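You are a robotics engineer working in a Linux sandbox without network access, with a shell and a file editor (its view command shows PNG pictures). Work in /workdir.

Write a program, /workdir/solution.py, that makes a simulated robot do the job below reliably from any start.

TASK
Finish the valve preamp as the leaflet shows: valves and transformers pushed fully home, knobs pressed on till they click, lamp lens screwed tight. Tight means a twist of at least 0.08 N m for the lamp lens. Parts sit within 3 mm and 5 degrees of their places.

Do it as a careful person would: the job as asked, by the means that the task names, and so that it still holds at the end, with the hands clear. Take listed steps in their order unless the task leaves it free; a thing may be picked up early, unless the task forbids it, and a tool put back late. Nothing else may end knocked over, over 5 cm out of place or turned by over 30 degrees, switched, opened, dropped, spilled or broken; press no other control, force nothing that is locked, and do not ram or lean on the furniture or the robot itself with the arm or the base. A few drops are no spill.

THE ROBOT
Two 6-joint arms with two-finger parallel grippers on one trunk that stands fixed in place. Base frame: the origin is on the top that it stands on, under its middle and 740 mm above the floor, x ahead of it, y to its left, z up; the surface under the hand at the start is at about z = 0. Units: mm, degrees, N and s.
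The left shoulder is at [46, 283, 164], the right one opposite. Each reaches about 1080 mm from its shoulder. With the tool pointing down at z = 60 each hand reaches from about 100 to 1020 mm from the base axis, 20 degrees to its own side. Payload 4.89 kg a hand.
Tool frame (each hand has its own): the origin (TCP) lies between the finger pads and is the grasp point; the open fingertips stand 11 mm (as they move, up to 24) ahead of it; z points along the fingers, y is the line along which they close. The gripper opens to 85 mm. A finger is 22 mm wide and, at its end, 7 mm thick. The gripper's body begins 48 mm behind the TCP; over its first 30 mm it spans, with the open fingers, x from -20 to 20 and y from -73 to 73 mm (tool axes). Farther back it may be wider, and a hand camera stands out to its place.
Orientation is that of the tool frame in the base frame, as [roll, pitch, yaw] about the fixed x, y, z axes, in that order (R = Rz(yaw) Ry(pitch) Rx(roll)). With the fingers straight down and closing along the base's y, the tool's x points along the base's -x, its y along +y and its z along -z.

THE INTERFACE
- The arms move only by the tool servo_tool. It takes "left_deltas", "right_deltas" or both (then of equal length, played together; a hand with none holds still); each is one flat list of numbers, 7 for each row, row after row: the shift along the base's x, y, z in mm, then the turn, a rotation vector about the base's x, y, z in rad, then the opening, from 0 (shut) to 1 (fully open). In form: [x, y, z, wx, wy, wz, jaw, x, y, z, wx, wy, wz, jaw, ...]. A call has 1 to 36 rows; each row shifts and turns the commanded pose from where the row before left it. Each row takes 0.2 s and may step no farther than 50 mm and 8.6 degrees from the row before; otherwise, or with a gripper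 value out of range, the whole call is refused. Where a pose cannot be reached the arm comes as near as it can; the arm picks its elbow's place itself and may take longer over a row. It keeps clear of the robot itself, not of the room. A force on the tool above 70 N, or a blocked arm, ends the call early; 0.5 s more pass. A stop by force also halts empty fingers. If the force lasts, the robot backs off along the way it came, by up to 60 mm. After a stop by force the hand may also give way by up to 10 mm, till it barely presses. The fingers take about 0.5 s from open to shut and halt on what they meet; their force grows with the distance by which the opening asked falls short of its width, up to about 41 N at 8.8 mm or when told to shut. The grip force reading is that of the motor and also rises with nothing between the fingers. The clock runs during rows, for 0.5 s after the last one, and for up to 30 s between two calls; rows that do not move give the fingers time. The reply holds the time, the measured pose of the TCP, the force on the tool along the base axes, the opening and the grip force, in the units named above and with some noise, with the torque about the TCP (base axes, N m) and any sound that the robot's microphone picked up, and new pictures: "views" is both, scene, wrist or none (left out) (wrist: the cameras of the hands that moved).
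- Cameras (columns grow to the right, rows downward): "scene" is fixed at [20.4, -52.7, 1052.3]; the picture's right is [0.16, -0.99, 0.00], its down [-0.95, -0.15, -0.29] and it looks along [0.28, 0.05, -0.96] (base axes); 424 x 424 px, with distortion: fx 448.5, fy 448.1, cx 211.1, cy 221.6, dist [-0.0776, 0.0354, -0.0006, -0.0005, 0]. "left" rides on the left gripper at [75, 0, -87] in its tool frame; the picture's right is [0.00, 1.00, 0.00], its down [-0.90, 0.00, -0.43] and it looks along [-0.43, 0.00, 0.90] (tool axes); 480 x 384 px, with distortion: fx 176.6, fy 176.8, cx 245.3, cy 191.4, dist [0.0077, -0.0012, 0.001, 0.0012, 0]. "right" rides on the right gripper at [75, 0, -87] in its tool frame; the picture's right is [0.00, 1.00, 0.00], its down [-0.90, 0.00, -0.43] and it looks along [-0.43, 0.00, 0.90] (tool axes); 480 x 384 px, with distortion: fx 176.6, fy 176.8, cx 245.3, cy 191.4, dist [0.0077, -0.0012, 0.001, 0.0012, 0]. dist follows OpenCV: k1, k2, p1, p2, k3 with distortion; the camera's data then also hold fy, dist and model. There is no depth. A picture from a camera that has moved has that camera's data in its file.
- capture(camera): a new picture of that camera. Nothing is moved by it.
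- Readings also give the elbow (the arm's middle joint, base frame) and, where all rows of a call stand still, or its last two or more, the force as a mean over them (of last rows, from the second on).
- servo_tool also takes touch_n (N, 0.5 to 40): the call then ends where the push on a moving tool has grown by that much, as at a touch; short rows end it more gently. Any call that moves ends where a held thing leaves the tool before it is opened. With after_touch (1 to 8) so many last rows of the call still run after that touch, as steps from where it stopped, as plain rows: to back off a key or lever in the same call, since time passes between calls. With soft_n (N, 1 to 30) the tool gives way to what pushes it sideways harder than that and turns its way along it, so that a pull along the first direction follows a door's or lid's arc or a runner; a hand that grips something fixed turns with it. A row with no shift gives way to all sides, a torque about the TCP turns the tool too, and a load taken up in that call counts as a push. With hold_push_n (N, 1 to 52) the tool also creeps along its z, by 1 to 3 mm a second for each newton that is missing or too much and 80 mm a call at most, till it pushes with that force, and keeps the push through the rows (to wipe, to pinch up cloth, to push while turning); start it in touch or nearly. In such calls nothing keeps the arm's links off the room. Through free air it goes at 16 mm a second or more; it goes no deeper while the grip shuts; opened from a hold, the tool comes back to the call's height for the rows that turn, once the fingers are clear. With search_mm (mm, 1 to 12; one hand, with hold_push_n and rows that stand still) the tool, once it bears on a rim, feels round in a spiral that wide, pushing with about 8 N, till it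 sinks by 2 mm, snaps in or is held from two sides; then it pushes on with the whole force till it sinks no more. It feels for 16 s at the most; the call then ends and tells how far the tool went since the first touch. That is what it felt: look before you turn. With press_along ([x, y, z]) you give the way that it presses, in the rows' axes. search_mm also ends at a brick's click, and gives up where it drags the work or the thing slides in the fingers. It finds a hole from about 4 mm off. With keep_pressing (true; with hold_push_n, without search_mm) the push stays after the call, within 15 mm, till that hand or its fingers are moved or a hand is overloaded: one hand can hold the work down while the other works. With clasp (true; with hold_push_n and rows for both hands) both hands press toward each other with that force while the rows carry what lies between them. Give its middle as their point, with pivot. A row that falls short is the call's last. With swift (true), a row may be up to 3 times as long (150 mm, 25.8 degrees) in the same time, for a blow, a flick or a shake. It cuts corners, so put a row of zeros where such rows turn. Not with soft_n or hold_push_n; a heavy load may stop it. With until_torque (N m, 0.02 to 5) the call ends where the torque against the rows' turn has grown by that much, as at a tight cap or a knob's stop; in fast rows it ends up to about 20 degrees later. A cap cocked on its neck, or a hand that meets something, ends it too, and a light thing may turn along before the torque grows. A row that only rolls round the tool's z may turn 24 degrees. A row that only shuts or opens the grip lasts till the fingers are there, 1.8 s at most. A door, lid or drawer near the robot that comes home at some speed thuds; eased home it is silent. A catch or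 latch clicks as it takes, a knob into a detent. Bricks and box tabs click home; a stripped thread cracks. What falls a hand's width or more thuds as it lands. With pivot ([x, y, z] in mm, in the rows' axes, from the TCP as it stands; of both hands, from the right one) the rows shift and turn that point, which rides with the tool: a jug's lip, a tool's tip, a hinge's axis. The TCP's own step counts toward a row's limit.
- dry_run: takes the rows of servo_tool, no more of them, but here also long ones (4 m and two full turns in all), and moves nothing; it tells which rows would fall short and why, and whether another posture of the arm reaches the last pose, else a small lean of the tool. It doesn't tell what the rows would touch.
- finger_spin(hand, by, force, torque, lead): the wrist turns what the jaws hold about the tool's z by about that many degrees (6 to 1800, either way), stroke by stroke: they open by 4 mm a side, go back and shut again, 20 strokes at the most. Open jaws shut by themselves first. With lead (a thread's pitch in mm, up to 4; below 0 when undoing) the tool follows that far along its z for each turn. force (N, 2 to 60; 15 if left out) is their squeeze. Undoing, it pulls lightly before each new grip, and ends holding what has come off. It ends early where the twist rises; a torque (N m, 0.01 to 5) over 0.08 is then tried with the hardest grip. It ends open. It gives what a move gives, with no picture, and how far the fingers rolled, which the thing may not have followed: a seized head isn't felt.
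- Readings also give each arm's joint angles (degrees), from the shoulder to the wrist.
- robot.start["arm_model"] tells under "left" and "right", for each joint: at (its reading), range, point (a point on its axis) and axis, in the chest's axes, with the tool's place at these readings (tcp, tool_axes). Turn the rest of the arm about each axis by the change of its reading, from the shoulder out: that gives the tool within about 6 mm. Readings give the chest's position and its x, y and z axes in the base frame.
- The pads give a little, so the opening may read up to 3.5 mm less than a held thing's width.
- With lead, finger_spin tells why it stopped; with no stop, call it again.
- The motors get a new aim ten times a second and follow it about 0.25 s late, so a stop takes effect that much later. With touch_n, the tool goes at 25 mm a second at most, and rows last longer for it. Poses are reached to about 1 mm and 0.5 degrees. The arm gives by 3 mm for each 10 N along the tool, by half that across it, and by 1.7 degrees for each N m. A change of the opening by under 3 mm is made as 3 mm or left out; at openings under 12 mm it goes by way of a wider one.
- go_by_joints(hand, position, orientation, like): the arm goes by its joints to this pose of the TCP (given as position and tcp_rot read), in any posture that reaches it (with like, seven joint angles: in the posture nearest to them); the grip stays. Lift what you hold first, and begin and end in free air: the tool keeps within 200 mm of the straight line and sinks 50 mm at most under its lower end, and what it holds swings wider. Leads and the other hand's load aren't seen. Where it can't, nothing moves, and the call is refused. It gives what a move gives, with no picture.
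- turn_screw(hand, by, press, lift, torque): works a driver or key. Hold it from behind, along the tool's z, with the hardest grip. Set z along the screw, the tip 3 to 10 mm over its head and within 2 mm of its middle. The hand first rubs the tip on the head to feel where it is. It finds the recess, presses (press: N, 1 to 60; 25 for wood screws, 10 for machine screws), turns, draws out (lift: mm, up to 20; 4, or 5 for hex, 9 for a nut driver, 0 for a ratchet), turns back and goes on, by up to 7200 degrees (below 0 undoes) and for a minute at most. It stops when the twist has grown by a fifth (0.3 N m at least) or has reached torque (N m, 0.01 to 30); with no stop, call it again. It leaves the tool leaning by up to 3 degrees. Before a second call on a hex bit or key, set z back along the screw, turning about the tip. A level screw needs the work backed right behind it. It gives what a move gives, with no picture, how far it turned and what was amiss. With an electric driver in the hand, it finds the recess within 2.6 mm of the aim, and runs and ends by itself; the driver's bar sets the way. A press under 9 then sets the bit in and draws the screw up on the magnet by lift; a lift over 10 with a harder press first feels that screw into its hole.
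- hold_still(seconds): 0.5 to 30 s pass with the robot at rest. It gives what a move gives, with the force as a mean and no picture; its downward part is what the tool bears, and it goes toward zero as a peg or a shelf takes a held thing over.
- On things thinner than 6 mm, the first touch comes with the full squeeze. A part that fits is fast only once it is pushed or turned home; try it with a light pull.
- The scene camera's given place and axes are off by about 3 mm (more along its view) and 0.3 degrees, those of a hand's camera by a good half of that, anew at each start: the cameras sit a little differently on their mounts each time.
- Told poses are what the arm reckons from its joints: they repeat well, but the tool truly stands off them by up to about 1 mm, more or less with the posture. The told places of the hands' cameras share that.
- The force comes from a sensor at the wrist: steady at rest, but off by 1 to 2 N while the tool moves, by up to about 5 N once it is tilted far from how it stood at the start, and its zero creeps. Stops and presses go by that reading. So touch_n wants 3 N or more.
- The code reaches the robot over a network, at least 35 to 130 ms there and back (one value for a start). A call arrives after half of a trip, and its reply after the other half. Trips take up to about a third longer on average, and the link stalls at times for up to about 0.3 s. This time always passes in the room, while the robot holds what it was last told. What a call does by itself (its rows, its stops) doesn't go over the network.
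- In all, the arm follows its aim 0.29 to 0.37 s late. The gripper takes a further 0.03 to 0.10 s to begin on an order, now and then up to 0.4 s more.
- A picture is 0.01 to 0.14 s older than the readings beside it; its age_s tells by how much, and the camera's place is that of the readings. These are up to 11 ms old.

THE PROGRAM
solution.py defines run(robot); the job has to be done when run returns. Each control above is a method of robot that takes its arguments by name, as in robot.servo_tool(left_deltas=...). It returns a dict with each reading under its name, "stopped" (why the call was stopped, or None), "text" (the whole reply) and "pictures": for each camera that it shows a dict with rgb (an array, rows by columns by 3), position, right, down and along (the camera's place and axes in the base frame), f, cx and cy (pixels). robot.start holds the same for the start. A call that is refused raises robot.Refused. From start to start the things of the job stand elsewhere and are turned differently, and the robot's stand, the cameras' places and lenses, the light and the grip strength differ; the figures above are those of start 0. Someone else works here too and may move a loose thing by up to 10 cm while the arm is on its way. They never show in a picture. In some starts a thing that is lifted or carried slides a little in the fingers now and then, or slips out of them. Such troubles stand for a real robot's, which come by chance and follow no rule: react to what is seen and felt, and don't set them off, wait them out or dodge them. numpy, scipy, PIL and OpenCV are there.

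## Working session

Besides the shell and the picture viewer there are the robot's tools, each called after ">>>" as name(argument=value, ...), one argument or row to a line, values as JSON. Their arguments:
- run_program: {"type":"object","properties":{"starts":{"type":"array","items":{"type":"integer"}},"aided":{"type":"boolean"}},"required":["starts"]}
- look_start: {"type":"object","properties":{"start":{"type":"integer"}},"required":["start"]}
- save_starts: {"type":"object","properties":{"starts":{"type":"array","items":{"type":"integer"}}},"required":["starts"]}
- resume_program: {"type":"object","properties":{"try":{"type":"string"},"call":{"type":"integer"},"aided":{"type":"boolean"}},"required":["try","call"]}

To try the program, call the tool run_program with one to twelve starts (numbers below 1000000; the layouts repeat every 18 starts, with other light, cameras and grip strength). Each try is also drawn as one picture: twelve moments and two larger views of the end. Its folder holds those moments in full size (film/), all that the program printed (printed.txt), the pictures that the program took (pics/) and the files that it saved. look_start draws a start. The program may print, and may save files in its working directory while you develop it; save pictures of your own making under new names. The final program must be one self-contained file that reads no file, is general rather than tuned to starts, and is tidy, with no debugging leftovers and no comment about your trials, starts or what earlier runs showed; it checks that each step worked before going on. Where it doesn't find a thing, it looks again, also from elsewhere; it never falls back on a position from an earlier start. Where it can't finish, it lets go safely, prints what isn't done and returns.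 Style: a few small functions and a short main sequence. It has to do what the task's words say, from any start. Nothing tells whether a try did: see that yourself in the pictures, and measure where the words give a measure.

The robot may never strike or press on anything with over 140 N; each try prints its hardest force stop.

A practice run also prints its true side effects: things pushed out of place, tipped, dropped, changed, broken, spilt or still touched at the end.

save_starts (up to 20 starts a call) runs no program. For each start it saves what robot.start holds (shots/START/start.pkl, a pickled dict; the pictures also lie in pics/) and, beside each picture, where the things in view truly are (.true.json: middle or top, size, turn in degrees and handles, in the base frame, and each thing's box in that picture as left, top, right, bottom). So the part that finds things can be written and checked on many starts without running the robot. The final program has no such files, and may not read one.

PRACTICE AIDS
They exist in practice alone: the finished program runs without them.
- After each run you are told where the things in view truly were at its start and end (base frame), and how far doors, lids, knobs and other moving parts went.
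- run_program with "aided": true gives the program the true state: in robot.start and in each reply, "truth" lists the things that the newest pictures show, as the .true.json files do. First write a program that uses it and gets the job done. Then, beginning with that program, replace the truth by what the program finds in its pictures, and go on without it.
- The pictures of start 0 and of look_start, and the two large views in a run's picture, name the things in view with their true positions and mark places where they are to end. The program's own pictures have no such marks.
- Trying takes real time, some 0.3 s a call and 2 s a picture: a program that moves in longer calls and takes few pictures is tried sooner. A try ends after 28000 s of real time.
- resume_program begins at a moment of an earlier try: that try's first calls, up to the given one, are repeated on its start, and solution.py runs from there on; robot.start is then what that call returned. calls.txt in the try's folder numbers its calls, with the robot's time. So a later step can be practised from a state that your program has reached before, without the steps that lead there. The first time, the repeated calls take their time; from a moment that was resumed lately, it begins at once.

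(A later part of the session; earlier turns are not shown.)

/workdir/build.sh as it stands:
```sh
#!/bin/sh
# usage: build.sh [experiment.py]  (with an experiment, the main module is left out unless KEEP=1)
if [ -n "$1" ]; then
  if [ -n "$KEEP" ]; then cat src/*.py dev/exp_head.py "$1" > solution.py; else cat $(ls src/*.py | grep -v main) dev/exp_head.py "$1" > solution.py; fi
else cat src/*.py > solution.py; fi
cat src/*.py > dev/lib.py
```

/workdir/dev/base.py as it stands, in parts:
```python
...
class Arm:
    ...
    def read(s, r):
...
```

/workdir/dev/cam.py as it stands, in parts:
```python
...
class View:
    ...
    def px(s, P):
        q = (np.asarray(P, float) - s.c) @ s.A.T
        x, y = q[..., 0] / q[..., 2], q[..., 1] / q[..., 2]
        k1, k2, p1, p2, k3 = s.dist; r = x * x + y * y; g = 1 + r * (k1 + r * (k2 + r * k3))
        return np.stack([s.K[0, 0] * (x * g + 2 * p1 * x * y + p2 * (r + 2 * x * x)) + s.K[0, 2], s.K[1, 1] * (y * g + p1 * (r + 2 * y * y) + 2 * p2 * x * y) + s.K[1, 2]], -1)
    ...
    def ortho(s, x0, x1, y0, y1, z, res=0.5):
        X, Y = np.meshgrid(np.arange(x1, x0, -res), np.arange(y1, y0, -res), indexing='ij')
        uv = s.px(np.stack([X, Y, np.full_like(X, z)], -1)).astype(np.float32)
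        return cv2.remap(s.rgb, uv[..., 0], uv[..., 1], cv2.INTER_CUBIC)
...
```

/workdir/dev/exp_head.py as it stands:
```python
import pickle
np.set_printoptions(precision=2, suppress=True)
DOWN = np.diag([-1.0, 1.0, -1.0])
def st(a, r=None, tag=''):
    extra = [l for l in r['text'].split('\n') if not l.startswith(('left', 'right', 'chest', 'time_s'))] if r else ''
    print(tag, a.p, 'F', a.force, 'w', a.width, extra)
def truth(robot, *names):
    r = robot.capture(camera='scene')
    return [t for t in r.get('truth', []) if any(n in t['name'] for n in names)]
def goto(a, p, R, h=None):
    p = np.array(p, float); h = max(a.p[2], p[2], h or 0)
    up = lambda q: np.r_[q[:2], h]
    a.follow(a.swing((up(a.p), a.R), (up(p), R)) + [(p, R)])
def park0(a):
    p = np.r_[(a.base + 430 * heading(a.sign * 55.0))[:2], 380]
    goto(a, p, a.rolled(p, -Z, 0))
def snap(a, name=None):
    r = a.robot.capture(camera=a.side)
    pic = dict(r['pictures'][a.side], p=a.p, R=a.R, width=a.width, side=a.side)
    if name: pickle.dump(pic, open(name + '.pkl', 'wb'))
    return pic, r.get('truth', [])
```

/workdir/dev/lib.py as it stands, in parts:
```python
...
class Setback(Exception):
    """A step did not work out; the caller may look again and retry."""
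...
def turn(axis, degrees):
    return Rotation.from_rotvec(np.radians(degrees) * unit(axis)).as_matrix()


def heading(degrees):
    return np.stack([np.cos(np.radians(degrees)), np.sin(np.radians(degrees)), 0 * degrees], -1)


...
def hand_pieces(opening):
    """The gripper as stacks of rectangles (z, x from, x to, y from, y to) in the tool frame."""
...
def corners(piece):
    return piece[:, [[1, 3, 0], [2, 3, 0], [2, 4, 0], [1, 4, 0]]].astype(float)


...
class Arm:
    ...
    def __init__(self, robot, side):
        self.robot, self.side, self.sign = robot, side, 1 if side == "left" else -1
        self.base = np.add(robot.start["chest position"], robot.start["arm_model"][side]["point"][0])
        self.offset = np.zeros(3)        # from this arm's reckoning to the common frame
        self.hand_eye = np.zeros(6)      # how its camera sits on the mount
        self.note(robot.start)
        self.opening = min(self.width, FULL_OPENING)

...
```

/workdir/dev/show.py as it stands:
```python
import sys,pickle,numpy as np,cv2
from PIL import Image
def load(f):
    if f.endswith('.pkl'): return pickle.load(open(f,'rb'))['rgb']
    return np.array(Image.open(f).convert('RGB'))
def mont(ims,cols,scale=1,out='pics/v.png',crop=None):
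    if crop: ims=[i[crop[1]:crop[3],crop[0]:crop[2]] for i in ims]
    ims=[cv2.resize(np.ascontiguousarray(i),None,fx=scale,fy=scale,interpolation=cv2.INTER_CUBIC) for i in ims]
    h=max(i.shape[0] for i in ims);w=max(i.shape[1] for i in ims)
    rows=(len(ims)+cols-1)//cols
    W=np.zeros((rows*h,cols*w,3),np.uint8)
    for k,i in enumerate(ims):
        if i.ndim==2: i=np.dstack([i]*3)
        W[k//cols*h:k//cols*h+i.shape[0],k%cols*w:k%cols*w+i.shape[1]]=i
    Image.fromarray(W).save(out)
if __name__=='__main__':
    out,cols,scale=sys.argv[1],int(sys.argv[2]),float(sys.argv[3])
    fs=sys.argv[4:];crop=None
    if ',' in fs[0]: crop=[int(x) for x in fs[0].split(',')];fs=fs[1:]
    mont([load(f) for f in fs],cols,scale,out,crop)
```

View /workdir/pics/v.png

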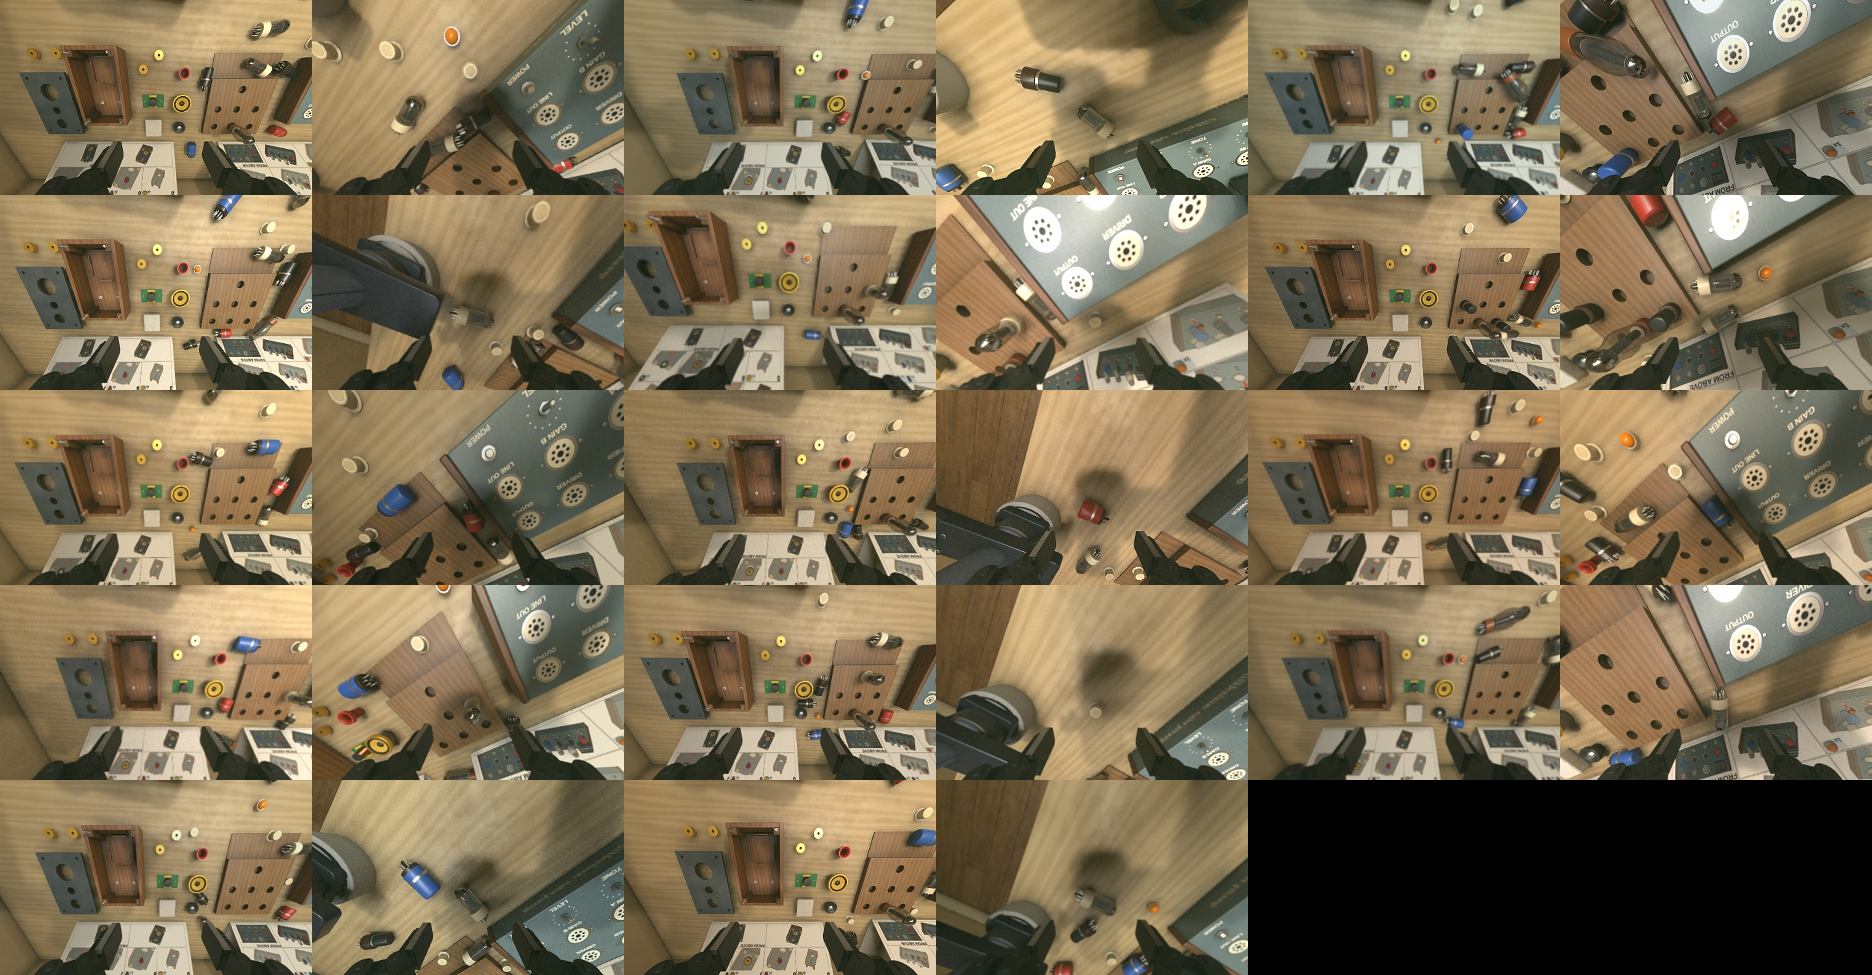

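```bash
cd /workdir
ls runs/013_start20/film; python3 - <<'E'
import sys,glob; sys.path.insert(0,'dev')
from show import *
fs=[sorted(glob.glob(f'runs/{r}/film/*'))[-1] for r in ('013_start20','013_start23','014_start29')]
ims=[load(f) for f in fs]; print(fs,[i.shape for i in ims]); mont(ims,3,600/ims[0].shape[1])
E
```

```text
00_0s.png
01_22s.png
02_38s.png
03_61s.png
04_83s.png
05_108s.png
06_123s.png
07_153s.png
08_189s.png
09_230s.png
10_260s.png
11_290s.png
['runs/013_start20/film/11_290s.png', 'runs/013_start23/film/11_250s.png', 'runs/014_start29/film/11_327s.png'] [(400, 640, 3), (400, 640, 3), (400, 640, 3)]
```

View /workdir/pics/v.png

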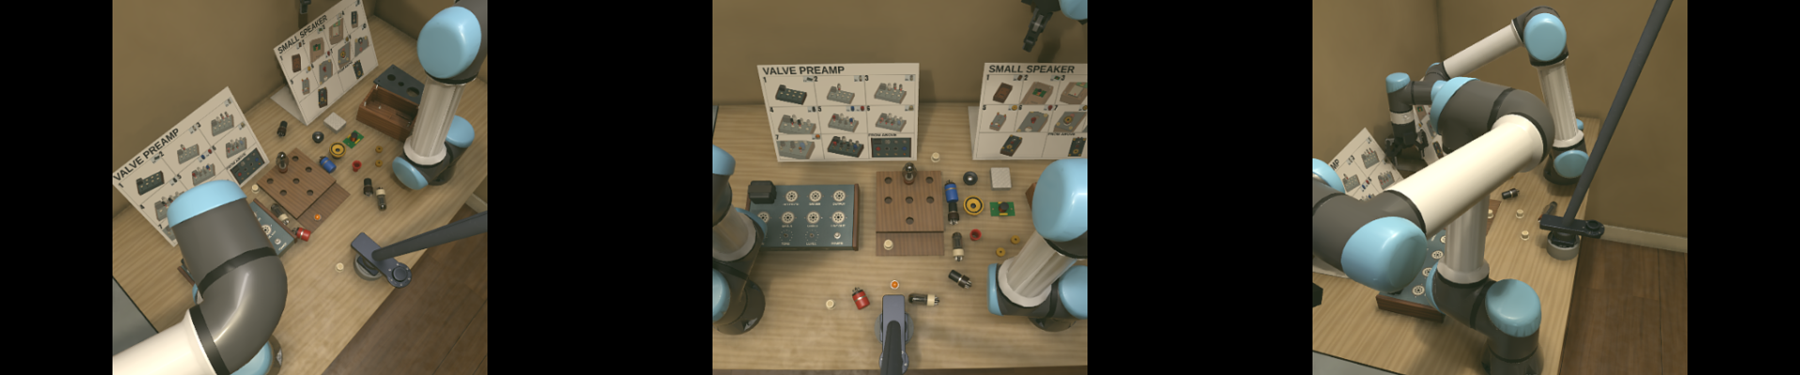

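```bash
cd /workdir && python3 - <<'E'
import sys,pickle; sys.path.insert(0,'dev')
from cam import *; from show import *
ims=[]
for n in (0,6,1):
    D=pickle.load(open(f'data/set{n}.pkl','rb'))
    X,Y=np.meshgrid(np.arange(950,-100,-3.),np.arange(950,-950,-3.),indexing='ij')
    acc=[]
    for p in D['survey']:
        v=View(p); im=v.ortho(-100,950,-950,950,0,3.).astype(np.float32); P=np.stack([X,Y,0*X],-1); uv=v.px(P); q=(P-v.c)@v.A.T
        ok=(q[...,2]>1)&(np.hypot(q[...,0],q[...,1])<1.8*q[...,2])&(uv[...,0]>0)&(uv[...,0]<479)&(uv[...,1]>0)&((uv[...,1]<212)|((abs(uv[...,0]-245)<55)&(uv[...,1]<290)))
        im[~ok]=np.nan; acc.append(im)
    m=np.nan_to_num(np.nanmedian(acc,0)).astype(np.uint8)
    for x in (700,800): m[(950-x)//3,::4]=(255,0,0)
    for y in (-800,800): m[::4,(950-y)//3]=(255,0,0)
    ims.append(m)
mont(ims,3,1)
E
```

```text
<stdin>:12: RuntimeWarning: All-NaN slice encountered
```

View /workdir/pics/v.png

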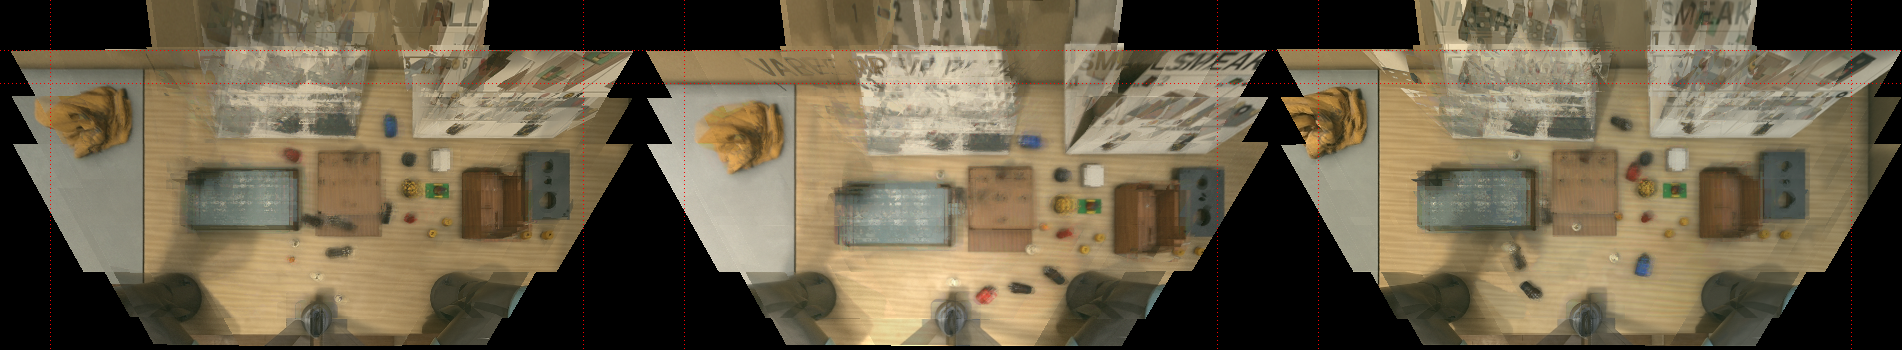

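```bash
cd /workdir
python3 - <<'E'
import sys,pickle; sys.path.insert(0,'dev')
from cam import *; from show import *
ims=[]
def add(n,c,z,half=62,res=0.25):
    D=pickle.load(open(f'data/set{n}.pkl','rb'))
    vs=[View(p) for p in D['close']+D['cal']]
    vs=[v for v in vs if 5<v.px(np.array(c+[z]))[1]<205]
    v=min(vs,key=lambda v:np.hypot(*(v.c[:2]-c))*2+v.c[2])
    im=v.ortho(c[0]-half,c[0]+half,c[1]-half,c[1]+half,z,res).astype(np.float32); im=np.clip(255*(im/np.percentile(im,99.5))**0.7,0,255).astype(np.uint8)
    for k in range(-60,61,10):
        q=int((half+k)/res); im[q,:10 if k else 30]=(255,0,0); im[:10 if k else 30,q]=(255,0,0)
    ims.append(im); print(n,c,v.c-np.array(c+[z]))
add(15,[210,-101],20); add(4,[491,29],20); add(0,[196,-70],16); add(4,[124,-16],15)
add(3,[127,-78],15); add(17,[109,55],15); add(15,[128,140],17); add(4,[160,-183],17)
mont(ims,4,0.95)
E
```

```text
15 [210, -101] [  0.2 -57.6 188.4]
4 [491, 29] [ 35.8 -47.8 186.8]
0 [196, -70] [  1.1  46.5 185.6]
4 [124, -16] [ 48.9  39.5 184.7]
3 [127, -78] [ 15.7  -9.9 184.5]
17 [109, 55] [ 44.6  29.7 185.8]
15 [128, 140] [-52.7   4.4 184. ]
4 [160, -183] [-17.1  56.6 183.5]
```

View /workdir/pics/v.png

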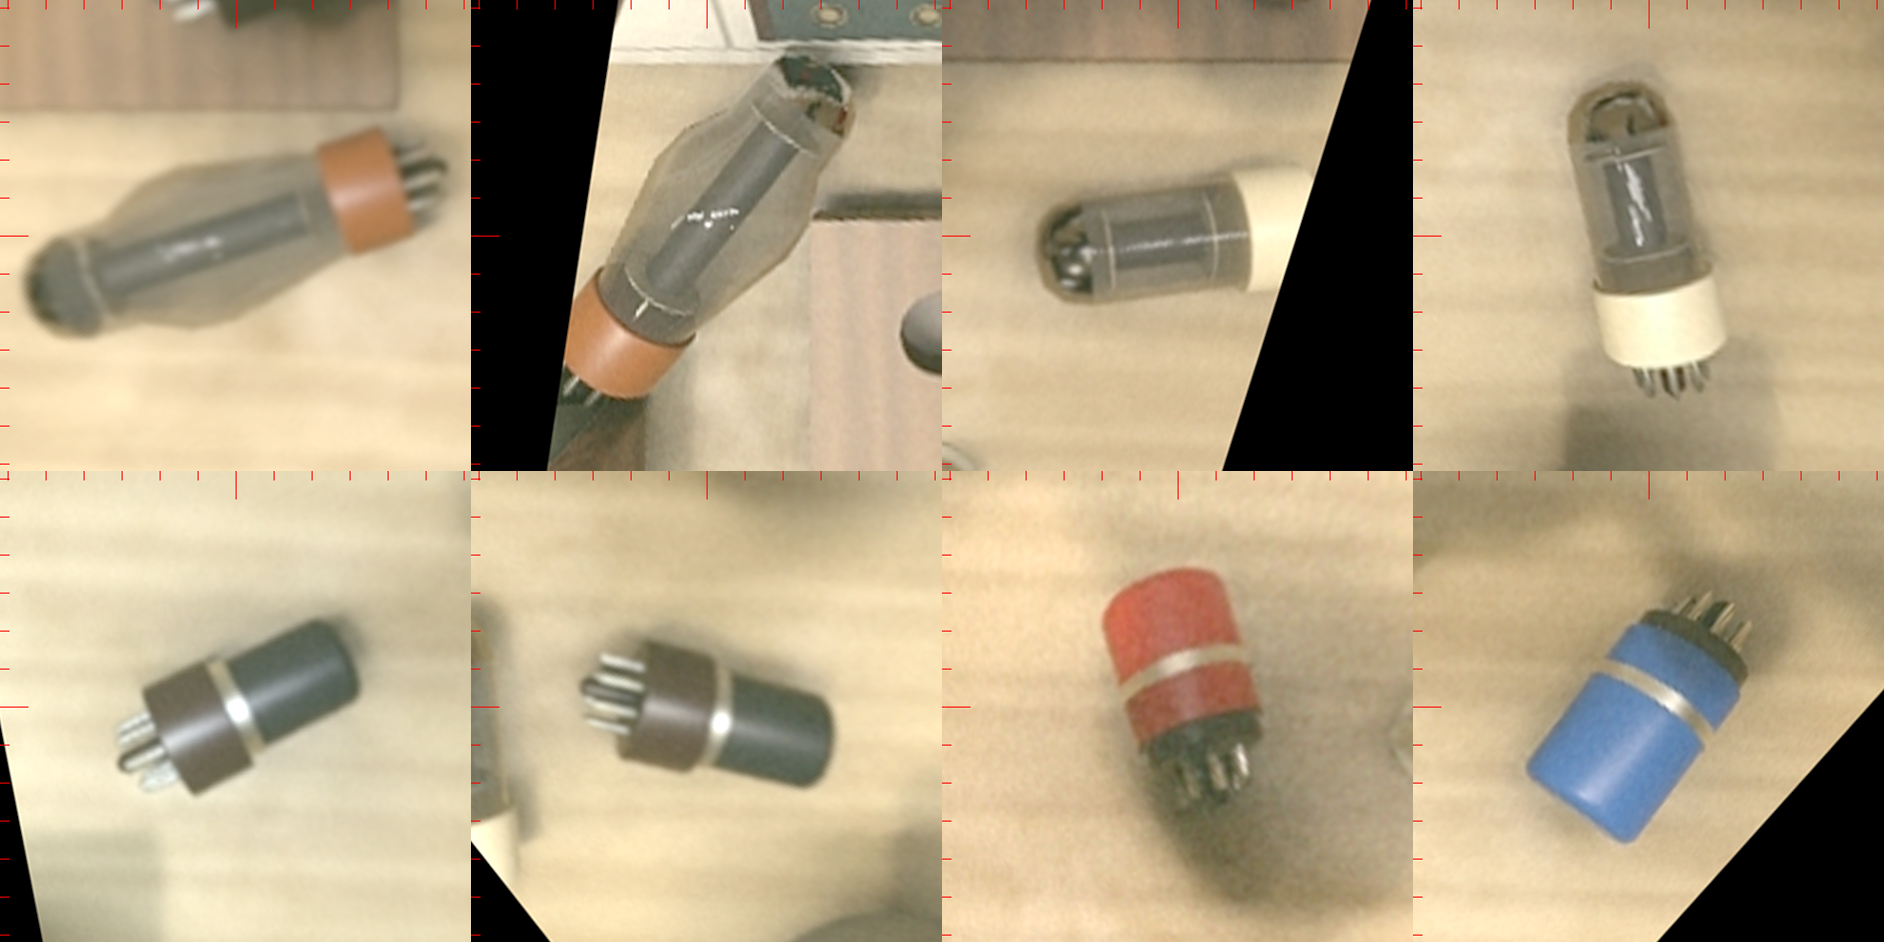

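```bash
cd /workdir && cat > src/20_view.py <<'E'
# ---------------------------------------------------------------- pictures

CHROMA = np.array([[1, 1, 1], [3, -3, 0], [0, 3, -3]], np.float32).T / 3     # log RGB to brightness and two hues
MATERIALS = {     # brightness, red over green, green over blue, all relative to the table; then their spreads
    "table": (0.0, 0.0, 0.0, 0.2, 0.03, 0.06),
    "rack": (-0.25, 0.13, -0.06, 0.25, 0.05, 0.08),
    "paper": (0.15, -0.09, -0.2, 0.3, 0.03, 0.07),
    "cream": (0.3, -0.05, -0.07, 0.18, 0.04, 0.07),
    "glass": (-0.6, -0.09, -0.2, 0.3, 0.05, 0.1),
    "black": (-1.1, -0.15, -0.25, 0.4, 0.1, 0.12),
    "steel": (-0.5, -0.1, -0.2, 0.6, 0.08, 0.12),
    "brown": (-0.45, 0.4, 0.05, 0.35, 0.12, 0.12),
    "red": (-0.7, 0.85, -0.25, 0.35, 0.25, 0.15),
    "blue": (-0.5, -0.55, -0.8, 0.35, 0.2, 0.2),
    "orange": (-0.15, 0.45, 0.6, 0.3, 0.15, 0.3),
}
MATERIAL_INDEX = {name: k for k, name in enumerate(MATERIALS)}


def blur(image, sigma):
    return cv2.GaussianBlur(image, (0, 0), sigma)


class View:
    """One picture of a wrist camera, without lens distortion, with the hand's own fingers masked."""

    def __init__(self, arm, picture):
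        self.arm = arm
        self.lens = np.array([[picture["f"], 0, picture["cx"]], [0, picture["fy"], picture["cy"]], [0, 0, 1]])
        rgb = cv2.undistort(picture["rgb"], self.lens, np.array(picture["dist"], float))
        self.log = blur(np.log(rgb.astype(np.float32) + 10), 0.7)
        self.told = np.array(picture["position"]), np.array([picture[k] for k in ("right", "down", "along")])
        self.place(arm.hand_eye)
        self.clear = np.pad(np.ones(np.subtract(rgb.shape[:2], 8), np.float32), 4)
        self.hide_hand(arm)

    def place(self, hand_eye):
        position, axes = self.told
        self.origin = position + self.arm.offset + hand_eye[:3] @ axes
        self.axes = Rotation.from_rotvec(np.radians(hand_eye[3:])).as_matrix() @ axes

    def hide_hand(self, arm):
        for piece in hand_pieces(arm.width)[:3]:
            rings = corners(piece) @ arm.R.T + arm.p
            for pair in zip(rings, rings[1:]):
                if ((np.concatenate(pair) - self.origin) @ self.axes[2]).min() > 5:
                    outline = cv2.convexHull(self.project(np.concatenate(pair)).round().astype(np.int32))
                    cv2.fillConvexPoly(self.clear, outline, 0)
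                    cv2.polylines(self.clear, [outline], True, 0, 5)

    def project(self, points):
        q = (points - self.origin).astype(np.float32) @ (self.lens @ self.axes).T.astype(np.float32)
        return q[..., :2] / np.maximum(q[..., 2:], 1e-3)

    def sample(self, image, points):
        """The image's values at a two-dimensional array of points in space."""
        return cv2.remap(image, self.project(points), None, cv2.INTER_LINEAR)

    def steepness(self, points):
        return (self.origin[2] - points[..., 2]) / np.linalg.norm(self.origin - points, axis=-1)

    def sort_colours(self):
        """Work out, for each pixel and material, how surely it shows that and not the bench."""
        colour = self.log @ CHROMA - self.arm.table_colour
        wood = self.clear * (np.hypot(colour[..., 1] - 0.05, colour[..., 2] / 1.5) < 0.12) * (colour[..., 0] > -1.2) + 1e-3
        scale = 4000 / self.origin[2]
        colour[..., 0] -= blur(wood * colour[..., 0], scale) / blur(wood, scale)
        table = np.array(list(MATERIALS.values()), np.float32)
        distance = (((colour[:, :, None] - table[:, :3]) / table[:, 3:]) ** 2).sum(-1)
        density = (1 + distance / 6) ** -4.5 / table[:, 3:].prod(1)
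        rivals = density[..., :2].sum(-1, keepdims=True) - density * (np.arange(len(table)) < 2) + 6
        self.colour = colour
        self.shows = (density / (density + rivals)).astype(np.float16)


def table_colour(views):
    """The commonest colour in the pictures, which is that of the table."""
    colours = np.concatenate([view.log[::4, ::4][view.clear[::4, ::4] > 0] for view in views]) @ CHROMA
    mode = np.median(colours, 0)
    for radius in (0.1, 0.06, 0.04, 0.04):
        mode = np.median(colours[np.hypot(*(colours - mode)[:, 1:].T / [[1], [2]]) < radius], 0)
    return mode


def grid(centre, half, step, axes=np.eye(3)):
    """A level grid of points round the centre; rows go along the first axis."""
    a, b = np.meshgrid(*[np.arange(-h, h + step / 2, step) for h in half], indexing="ij")
    return centre + a[..., None] * axes[:, 0] + b[..., None] * axes[:, 1]


def fine_detail(views, points, step):
    """What the views show at these points, seen from above, without the slow changes of light."""
    total, weights = 0, 1e-3
    for view in views:
        clear = view.sample(view.clear, points)
        bright = view.sample(view.log, points).mean(-1)
        detail = bright - blur(bright * clear, 12 / step) / (blur(clear, 12 / step) + 1e-3)
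        weight = clear * view.steepness(points) ** 8
        total, weights = total + weight * np.clip(detail, -0.6, 0.6), weights + weight
    return (total / weights).astype(np.float32)


def best_match(image, template):
    """The score of the best match and its shift from the middle, in fractions of a cell."""
    scores = np.nan_to_num(cv2.matchTemplate(image, template, cv2.TM_CCOEFF_NORMED))
    peak = np.array(np.unravel_index(scores[1:-1, 1:-1].argmax(), np.subtract(scores.shape, 2))) + 1
    near = scores[peak[0] - 1:peak[0] + 2, peak[1] - 1:peak[1] + 2]
    between = [(c - a) / (2 * (2 * b - a - c) + 1e-9) for a, b, c in (near[:, 1], near[1])]
    return near[1, 1], peak + np.clip(between, -1, 1) - (np.array(scores.shape) - 1) / 2


E
cat > src/30_chassis.py <<'E'
# ---------------------------------------------------------------- the chassis

SOCKET_TOP, DECK_TOP = 52.0, 50.0
SOCKETS = {"RECTIFIER": (55, 30), "DRIVER": (55, -37), "OUTPUT": (55, -104),
           "MIC IN": (-8, 104), "GAIN A": (-8, 35), "GAIN B": (-8, -35), "LINE OUT": (-8, -104)}
POSTS = {"first shaft": (-60, 104), "second shaft": (-60, 35), "third shaft": (-60, -35), "POWER": (-60, -104)}
SOCKET_POINTS = np.array([(x, y, SOCKET_TOP) for x, y in SOCKETS.values()])
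DECK_HALF = (88, 144)


@dataclass
class Placed:
    """Where a thing that stands on the table is."""
    position: np.ndarray
    yaw: float

    @property
    def axes(self):
        return turn(Z, self.yaw)

    def at(self, points):
        return self.position + np.asarray(points, float) @ self.axes.T


def socket_pattern(offsets):
    """A socket's look at these offsets from its middle: a bright disc with nine holes."""
    radius = np.linalg.norm(offsets[..., :2], axis=-1)
    pins = np.linalg.norm(offsets[..., None, :] - 8.7 * heading(45.0 * np.arange(8)), axis=-1).min(-1)
    return ((radius > 3.6) & (radius < 16) & (pins > 1.9)).astype(np.float32)


def match_deck(views, guess, pattern, step, span, turns):
    """The place near the guess at which the deck looks most like the pattern (one cell a millimetre)."""
    half = np.hypot(*DECK_HALF) + span
    half = step * (half // step)
    seen = fine_detail(views, grid(guess.at(DECK_TOP * Z), (half, half), step, guess.axes), step)
    pattern = np.ascontiguousarray(blur(pattern, 0.5 * step)[::step, ::step])
    middle = (len(seen) - 1) / 2
    found = []
    for by in turns:
        upright = cv2.warpAffine(seen, cv2.getRotationMatrix2D((middle, middle), -by, 1), seen.shape)
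        score, shift = best_match(upright, pattern)
        found.append((score, Placed(guess.at(turn(Z, by) @ np.r_[shift * step, 0]), guess.yaw + by)))
    return max(found, key=lambda match: match[0])


def find_deck(views, guess, pattern, span):
    """Search widely for the deck, then closely; give the score of the match and the chassis's place."""
    for step, span, turns in ((4, span, np.arange(-180, 180, 4)), (2, 12, np.arange(-4, 4.1, 1)),
                              (1, 4, np.arange(-1, 1.01, 0.125))):
        score, guess = match_deck(views, guess, pattern, step, span, turns)
    return score, guess


def bare_deck():
    points = grid(SOCKET_TOP * Z, DECK_HALF, 1)
    pattern = blur(sum(socket_pattern(points - socket) for socket in SOCKET_POINTS), 1.5)
    return pattern - blur(pattern, 12)


def calibrate(views, chassis):
    """From one camera's views of the sockets: how it sits on its mount, and where it sees the chassis."""
    step = 0.5
    template = blur(socket_pattern(grid(0, (12, 12), step)), 1.6)
    sightings = []
    for view, (k, socket) in itertools.product(views, enumerate(chassis.at(SOCKET_POINTS))):
        patch = grid(socket, (20, 20), step, chassis.axes)
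        if view.sample(view.clear, patch).min() > 0:
            score, shift = best_match(np.exp(view.sample(view.log, patch).mean(-1)), template)
            if score > 0.7:
                sightings.append((view, k, view.project(socket + chassis.axes @ np.r_[shift * step, 0])))
    if len(sightings) < 10:
        raise Setback("too few sockets were seen")

    def errors(x):
        for view in views:
            view.place(x[:6])
        sockets = Placed(chassis.position + x[6:9], chassis.yaw + x[9]).at(SOCKET_POINTS)
        misses = [view.project(sockets[k]) - pixel for view, k, pixel in sightings]
        return np.r_[np.ravel(misses), x[:6] * (0.1, 0.1, 0.1, 1, 1, 1), 0.5 * x[8]]

    fit = least_squares(errors, np.full(10, 0.01), loss="soft_l1", f_scale=0.5, diff_step=None, jac="3-point",
                        x_scale=1.0) if False else least_squares(errors, np.zeros(10), slopes(errors), loss="soft_l1", f_scale=0.5)
    calibrate.info = len(sightings), np.sqrt((errors(fit.x)[:-7] ** 2).mean())
    return fit.x[:6], Placed(chassis.position + fit.x[6:9], chassis.yaw + fit.x[9])


def slopes(function, step=0.05):
    return lambda x: np.transpose([(function(x + d) - function(x - d)) / (2 * step) for d in step * np.eye(len(x))])


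E
python3 - <<'E'
s=open('/workdir/src/30_chassis.py').read()
a=s.index("    fit = least_squares(errors, np.full"); b=s.index("    calibrate.info")
s=s[:a]+'    fit = least_squares(errors, np.zeros(10), slopes(errors), loss="soft_l1", f_scale=0.5)\n'+s[b:]
open('/workdir/src/30_chassis.py','w').write(s)
E
./build.sh
cat > dev/off.py <<'E'
import sys,pickle,time; sys.path.insert(0,'/workdir/dev')
from lib import *
from show import mont
np.set_printoptions(precision=2,suppress=True,linewidth=160)
SETS=[0,1,3,4,6,7,8,9,10,12,13,15,16,17]
class FakeArm:
    def __init__(s,side): s.side=side; s.offset=np.zeros(3); s.hand_eye=np.zeros(6)
def mkview(arms,p):
    a=arms[p['side']]; a.p=p['p']+a.offset; a.R=p['R']; a.width=p['width']; v=View(a,p); v.rgb=p['rgb']; v.part=p.get('part'); return v
def loadset(n,kinds=('survey','cal','close'),cal=True,colours=True):
    D=pickle.load(open(f'/workdir/data/set{n}.pkl','rb')); arms={s:FakeArm(s) for s in ('left','right')}
    if cal:
        C=pickle.load(open(f'/workdir/data/cal{n}.pkl','rb')); D['chassis']=Placed(*C['chassis'])
        for s in arms: arms[s].hand_eye,arms[s].offset,arms[s].table_colour=C[s]
    for k in kinds:
        D[k]=[mkview(arms,p) for p in D[k]]
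        if cal and colours:
            for v in D[k]: v.sort_colours()
    D['arms']=arms
    return D
E
cat > dev/t_cal.py <<'E'
from off import *
for n in SETS:
    D=loadset(n,('survey','cal'),False); t=time.time()
    T=[x for x in D['truth'] if 'chassis' in x['name']][0]['centre']
    sc,ch=find_deck(D['survey'],Placed(np.array([350.,0,0]),0.),bare_deck(),400); t1=time.time()-t
    out={}; s=f'{n} score {sc:.2f} {ch.position[:2]-T[:2]} {ch.yaw:.2f} {t1:.1f}s'
    for side in ('left','right'):
        he,c=calibrate([v for v in D['cal'] if v.arm.side==side],ch)
        tc=table_colour([v for v in D['survey'] if v.arm.side==side])
        out[side]=(he,np.r_[T[:2],0]-c.position,tc); s+=f'\n   {side} {he} {c.position-np.r_[T[:2],0]} {c.yaw:.2f} n={calibrate.info[0]} rms {calibrate.info[1]:.2f} table {tc}'
    out['chassis']=(np.r_[T[:2],0.],0.)
    print(s); pickle.dump(out,open(f'data/cal{n}.pkl','wb'))
E
python3 dev/t_cal.py
```

```text
0 score 0.54 [-2.69 -0.38] 0.25 0.8s
   left [ 0.31  2.    3.06  0.16 -0.11  0.17] [0.32 0.06 0.96] -0.02 n=31 rms 0.12 table [4.9  0.15 0.32]
   right [-2.76  0.67 -0.95  0.07  0.09  0.02] [-0.12  1.11  0.37] -0.06 n=35 rms 0.09 table [4.93 0.15 0.34]
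1 score 0.51 [-2.52 -0.45] 0.25 0.9s
   left [-0.08  1.33  2.89  0.18 -0.01  0.07] [ 0.37 -0.56  0.45] 0.16 n=30 rms 0.07 table [5.03 0.16 0.35]
   right [ 2.23 -0.34 -1.46  0.02 -0.13 -0.27] [0.28 0.63 0.07] -0.25 n=18 rms 0.07 table [4.89 0.1  0.27]
3 score 0.56 [-1.83  0.35] 0.12 0.9s
   left [-0.71  1.4  -0.29  0.08 -0.13  0.12] [-0.42  0.27  0.58] -0.03 n=34 rms 0.08 table [4.98 0.12 0.28]
   right [ 0.42  0.76 -0.05  0.1  -0.03 -0.09] [-0.02 -0.15  0.33] -0.16 n=25 rms 0.13 table [5.04 0.07 0.24]Traceback (most recent call last):
  File "/workdir/dev/t_cal.py", line 8, in <module>
    he,c=calibrate([v for v in D['cal'] if v.arm.side==side],ch)
         ~~~~~~~~~^^^^^^^^^^^^^^^^^^^^^^^^^^^^^^^^^^^^^^^^^^^^^^
  File "/workdir/dev/lib.py", line 379, in calibrate
    raise Setback("too few sockets were seen")
lib.Setback: too few sockets were seen
```

```bash
cd /workdir && cat > dev/t.py <<'E'
from off import *
ims=[]
for n in (4,6,0):
    D=loadset(n,('survey','cal'),False)
    T=[x for x in D['truth'] if 'chassis' in x['name']][0]['centre']
    sc,ch=find_deck(D['survey'],Placed(np.array([350.,0,0]),0.),bare_deck(),400); print(sc,ch,T)
    d=fine_detail(D['survey'],grid(np.array([T[0],T[1],50.]),(120,200),1),1); ims.append(np.clip(128+d*200,0,255).astype(np.uint8))
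    for v in D['cal'][1::5]: ims.append((v.rgb*(0.5+0.5*v.clear[...,None])).astype(np.uint8)[:300])
mont(ims,4,0.95)
E
python3 dev/t.py
```

```text
0.07860265 Placed(position=array([-99.7 ,  -9.77,   0.  ]), yaw=np.float64(-133.0)) [350.0, 205.0, 52.0]
0.5445764 Placed(position=array([301.74, 154.04,   0.  ]), yaw=np.float64(-0.125)) [300.0, 155.0, 52.0]
0.544234 Placed(position=array([347.31, 204.62,   0.  ]), yaw=np.float64(0.25)) [350.0, 205.0, 52.0]
```

View /workdir/pics/v.png

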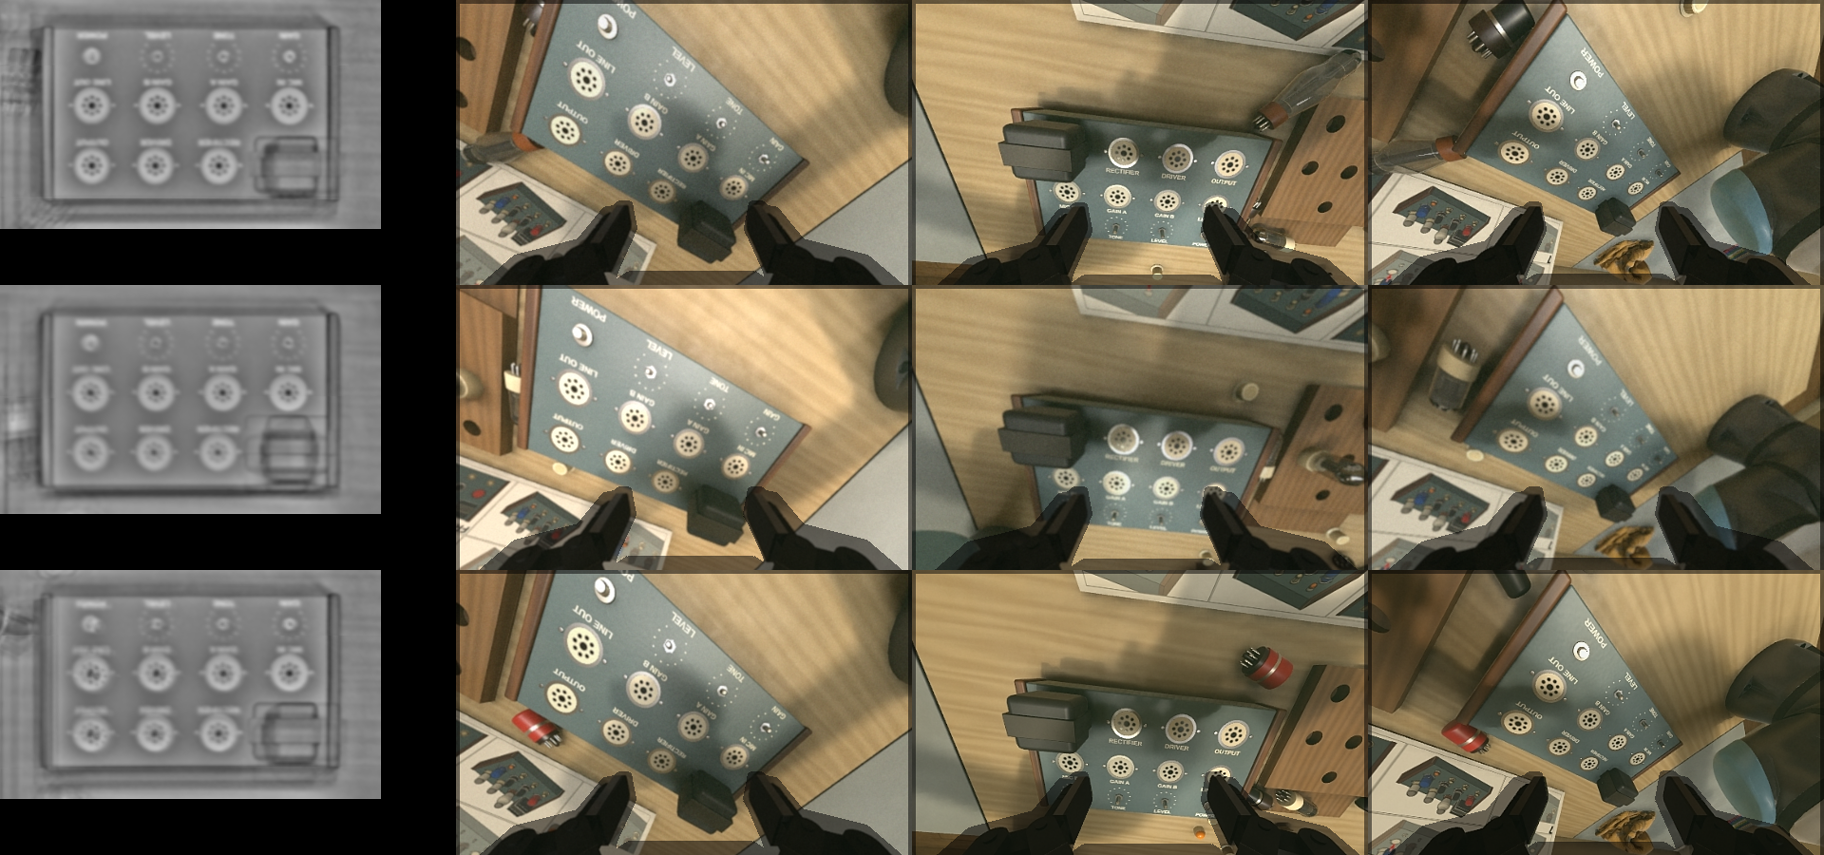

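```bash
cd /workdir && python3 - <<'E'
s=open('src/20_view.py').read()
s=s.replace("""    scores = np.nan_to_num(cv2.matchTemplate(image, template, cv2.TM_CCOEFF_NORMED))
""","""    dither = 0.03 * (np.indices(image.shape).sum(0) % 2).astype(np.float32)      # so that nothing blank can match
    scores = cv2.matchTemplate(image + dither, template, cv2.TM_CCOEFF_NORMED)
""")
open('src/20_view.py','w').write(s)
E
./build.sh; python3 dev/t_cal.py | awk '{print}' | cut -c1-150 | grep -v "^   left" | paste - - | sed 's/  */ /g' | cut -c1-170
```

```text
0 score 0.54 [-2.69 -0.38] 0.25 0.9s	 right [-2.76 0.67 -0.95 0.07 0.09 0.02] [-0.12 1.11 0.37] -0.06 n=35 rms 0.09 table [4.93 0.15 0.34]
1 score 0.50 [-2.52 -0.45] 0.25 0.9s	 right [ 2.23 -0.34 -1.46 0.02 -0.13 -0.27] [0.28 0.63 0.07] -0.25 n=18 rms 0.07 table [4.89 0.1 0.27]
3 score 0.55 [-1.82 0.35] 0.12 0.9s	 right [ 0.43 0.76 -0.05 0.1 -0.03 -0.09] [-0.02 -0.15 0.33] -0.16 n=25 rms 0.13 table [5.04 0.07 0.24]
4 score 0.57 [-0.95 -0.01] 0.12 0.9s	 right [ 0.03 0.97 -0.48 0.09 -0.1 0.1 ] [-0.06 1.21 0.11] 0.13 n=34 rms 0.10 table [5.01 0.14 0.31]
6 score 0.54 [ 1.74 -0.96] -0.12 0.9s	 right [ 0.14 -1.25 -0.74 0.02 -0.09 -0.03] [0.28 1.1 0.1 ] -0.03 n=25 rms 0.09 table [4.98 0.13 0.3 ]
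7 score 0.56 [-0.35 -1.8 ] 0.12 0.8s	 right [ 0.02 0.87 -0.77 0.06 -0.09 0.03] [ 0.42 0.62 -0.55] -0.02 n=34 rms 0.11 table [4.83 0.16 0.32]
8 score 0.57 [ 0.66 -0.07] 0.25 0.8s	 right [ 0.76 -1.28 1.46 0.21 -0.14 -0.1 ] [ 0.61 -0.49 -0.36] 0.03 n=31 rms 0.12 table [5. 0.16 0.34]
9 score 0.51 [-0.02 -0.19] 0.12 0.8s	 right [-0.62 -2.13 2.57 0.19 0.13 -0.2 ] [ 0.87 0.4 -0.09] -0.06 n=19 rms 0.08 table [4.86 0.15 0.32]
10 score 0.57 [-0.91 -1.47] 0.12 0.8s	 right [ 1.01 -0.96 1.76 0.18 -0.12 -0.03] [ 0.02 0.41 -0.06] 0.04 n=30 rms 0.13 table [4.94 0.19 0.34]
12 score 0.54 [-2.65 0.11] 0.50 0.8s	 right [-1.18 0.55 -1.92 0.13 0.04 0.05] [ 0.02 -0.57 -0.08] 0.17 n=17 rms 0.07 table [4.95 0.15 0.3 ]
13 score 0.55 [ 0.88 -0.86] 0.12 0.8s	 right [ 1.77 -1.25 -2.38 0.1 -0.32 0.32] [-0.59 0.25 0.22] 0.19 n=32 rms 0.09 table [4.91 0.15 0.3 ]
15 score 0.55 [3.8 0.72] -0.12 0.8s	 right [ 2.15 -0.01 0.4 0.04 -0.17 -0.27] [-0.43 0.13 -0.08] -0.04 n=26 rms 0.13 table [4.86 0.14 0.3 ]
16 score 0.53 [1.11 0.96] 0.25 0.8s	 right [-2.01 -0.82 0.14 0.05 -0.04 -0.03] [ 0.49 -0.14 -0.46] -0.04 n=35 rms 0.10 table [4.95 0.13 0.3 ]
17 score 0.53 [-3.26 -0.41] 0.25 0.8s	 right [ 1.76 0.33 4.3 0.17 -0.03 -0.03] [-0.48 0.72 -0.16] -0.12 n=19 rms 0.06 table [4.93 0.17 0.34]
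```

```bash
cd /workdir && cat > dev/t.py <<'E'
from off import *
D=loadset(0,('survey','cal'),True,False)
V=[v for v in D['survey']+D['cal']]
# vertical section x-z: photo-consistency along y in the valve leaflet
xs=np.arange(500,760,1.5); zs=np.arange(0,280,1.5); ys=np.arange(-100,280,3.)
cost=np.zeros((len(zs),len(xs)))
for i,z in enumerate(zs):
    P=np.stack(np.broadcast_arrays(xs[:,None],ys[None],z),-1)
    A=[];W=[]
    for v in V:
        if v.origin[0]>560 and False: continue
        W.append(v.sample(v.clear,P)>0.99); a=v.sample(v.log,P).mean(-1); A.append(a-cv2.blur(a,(15,1)))
    A=np.array(A);W=np.array(W); s=(A*W).sum(0); q=(A*A*W).sum(0); n=W.sum(0)
    cost[i]=((s*s-q).sum(1))/((q*(n-1)).sum(1)+1e-3)
for z in (15,45,90,135,180,225,255): i=int(z/1.5); print(z,xs[cost[i].argmax()],cost[i].max().round(2))
ims=[cv2.resize(np.clip(cost[::-1]*400,0,255).astype(np.uint8),None,fx=2.5,fy=2.5)]
T=np.array([370,-95,20.])
for z in (20,4):
    T[2]=z; P=grid(T,(140,110),0.6); acc=[np.where(v.sample(v.clear,P)[...,None]>.99,v.sample(v.log,P),np.nan) for v in D['survey'] if v.steepness(T)>0.8]
    im=np.clip(np.exp(np.nanmedian(acc,0))-10,0,255).astype(np.uint8)
    for k in range(-140,141,10): im[int((k+140)/.6)%len(im),:6 if k%50 else 20]=(255,0,0)
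    for k in range(-110,111,10): im[:6 if k%50 else 20,int((k+110)/.6)%im.shape[1]]=(255,0,0)
    ims.append(im)
T=np.array([350,205,50.]); P=grid(T,(105,170),0.6); acc=[np.where(v.sample(v.clear,P)[...,None]>.99,v.sample(v.log,P),np.nan) for v in D['cal']]
im=np.clip(np.exp(np.nanmedian(acc,0))-10,0,255).astype(np.uint8)
for k in range(-100,101,10): im[int((k+105)/.6),:6 if k%50 else 20]=(255,0,0)
for k in range(-160,161,10): im[:6 if k%50 else 20,int((k+170)/.6)]=(255,0,0)
ims.append(im)
H=max(i.shape[0] for i in ims); mont([np.hstack([np.pad(i if i.ndim==3 else np.dstack([i]*3),((0,H-i.shape[0]),(0,6),(0,0))) for i in ims])],1,1)
E
python3 dev/t.py 2>&1 | grep -v -i warn
```

```text
15 546.5 0.32
45 560.0 0.52
90 590.0 0.13
135 612.5 0.21
180 641.0 0.16
225 734.0 0.29
255 750.5 0.97
```

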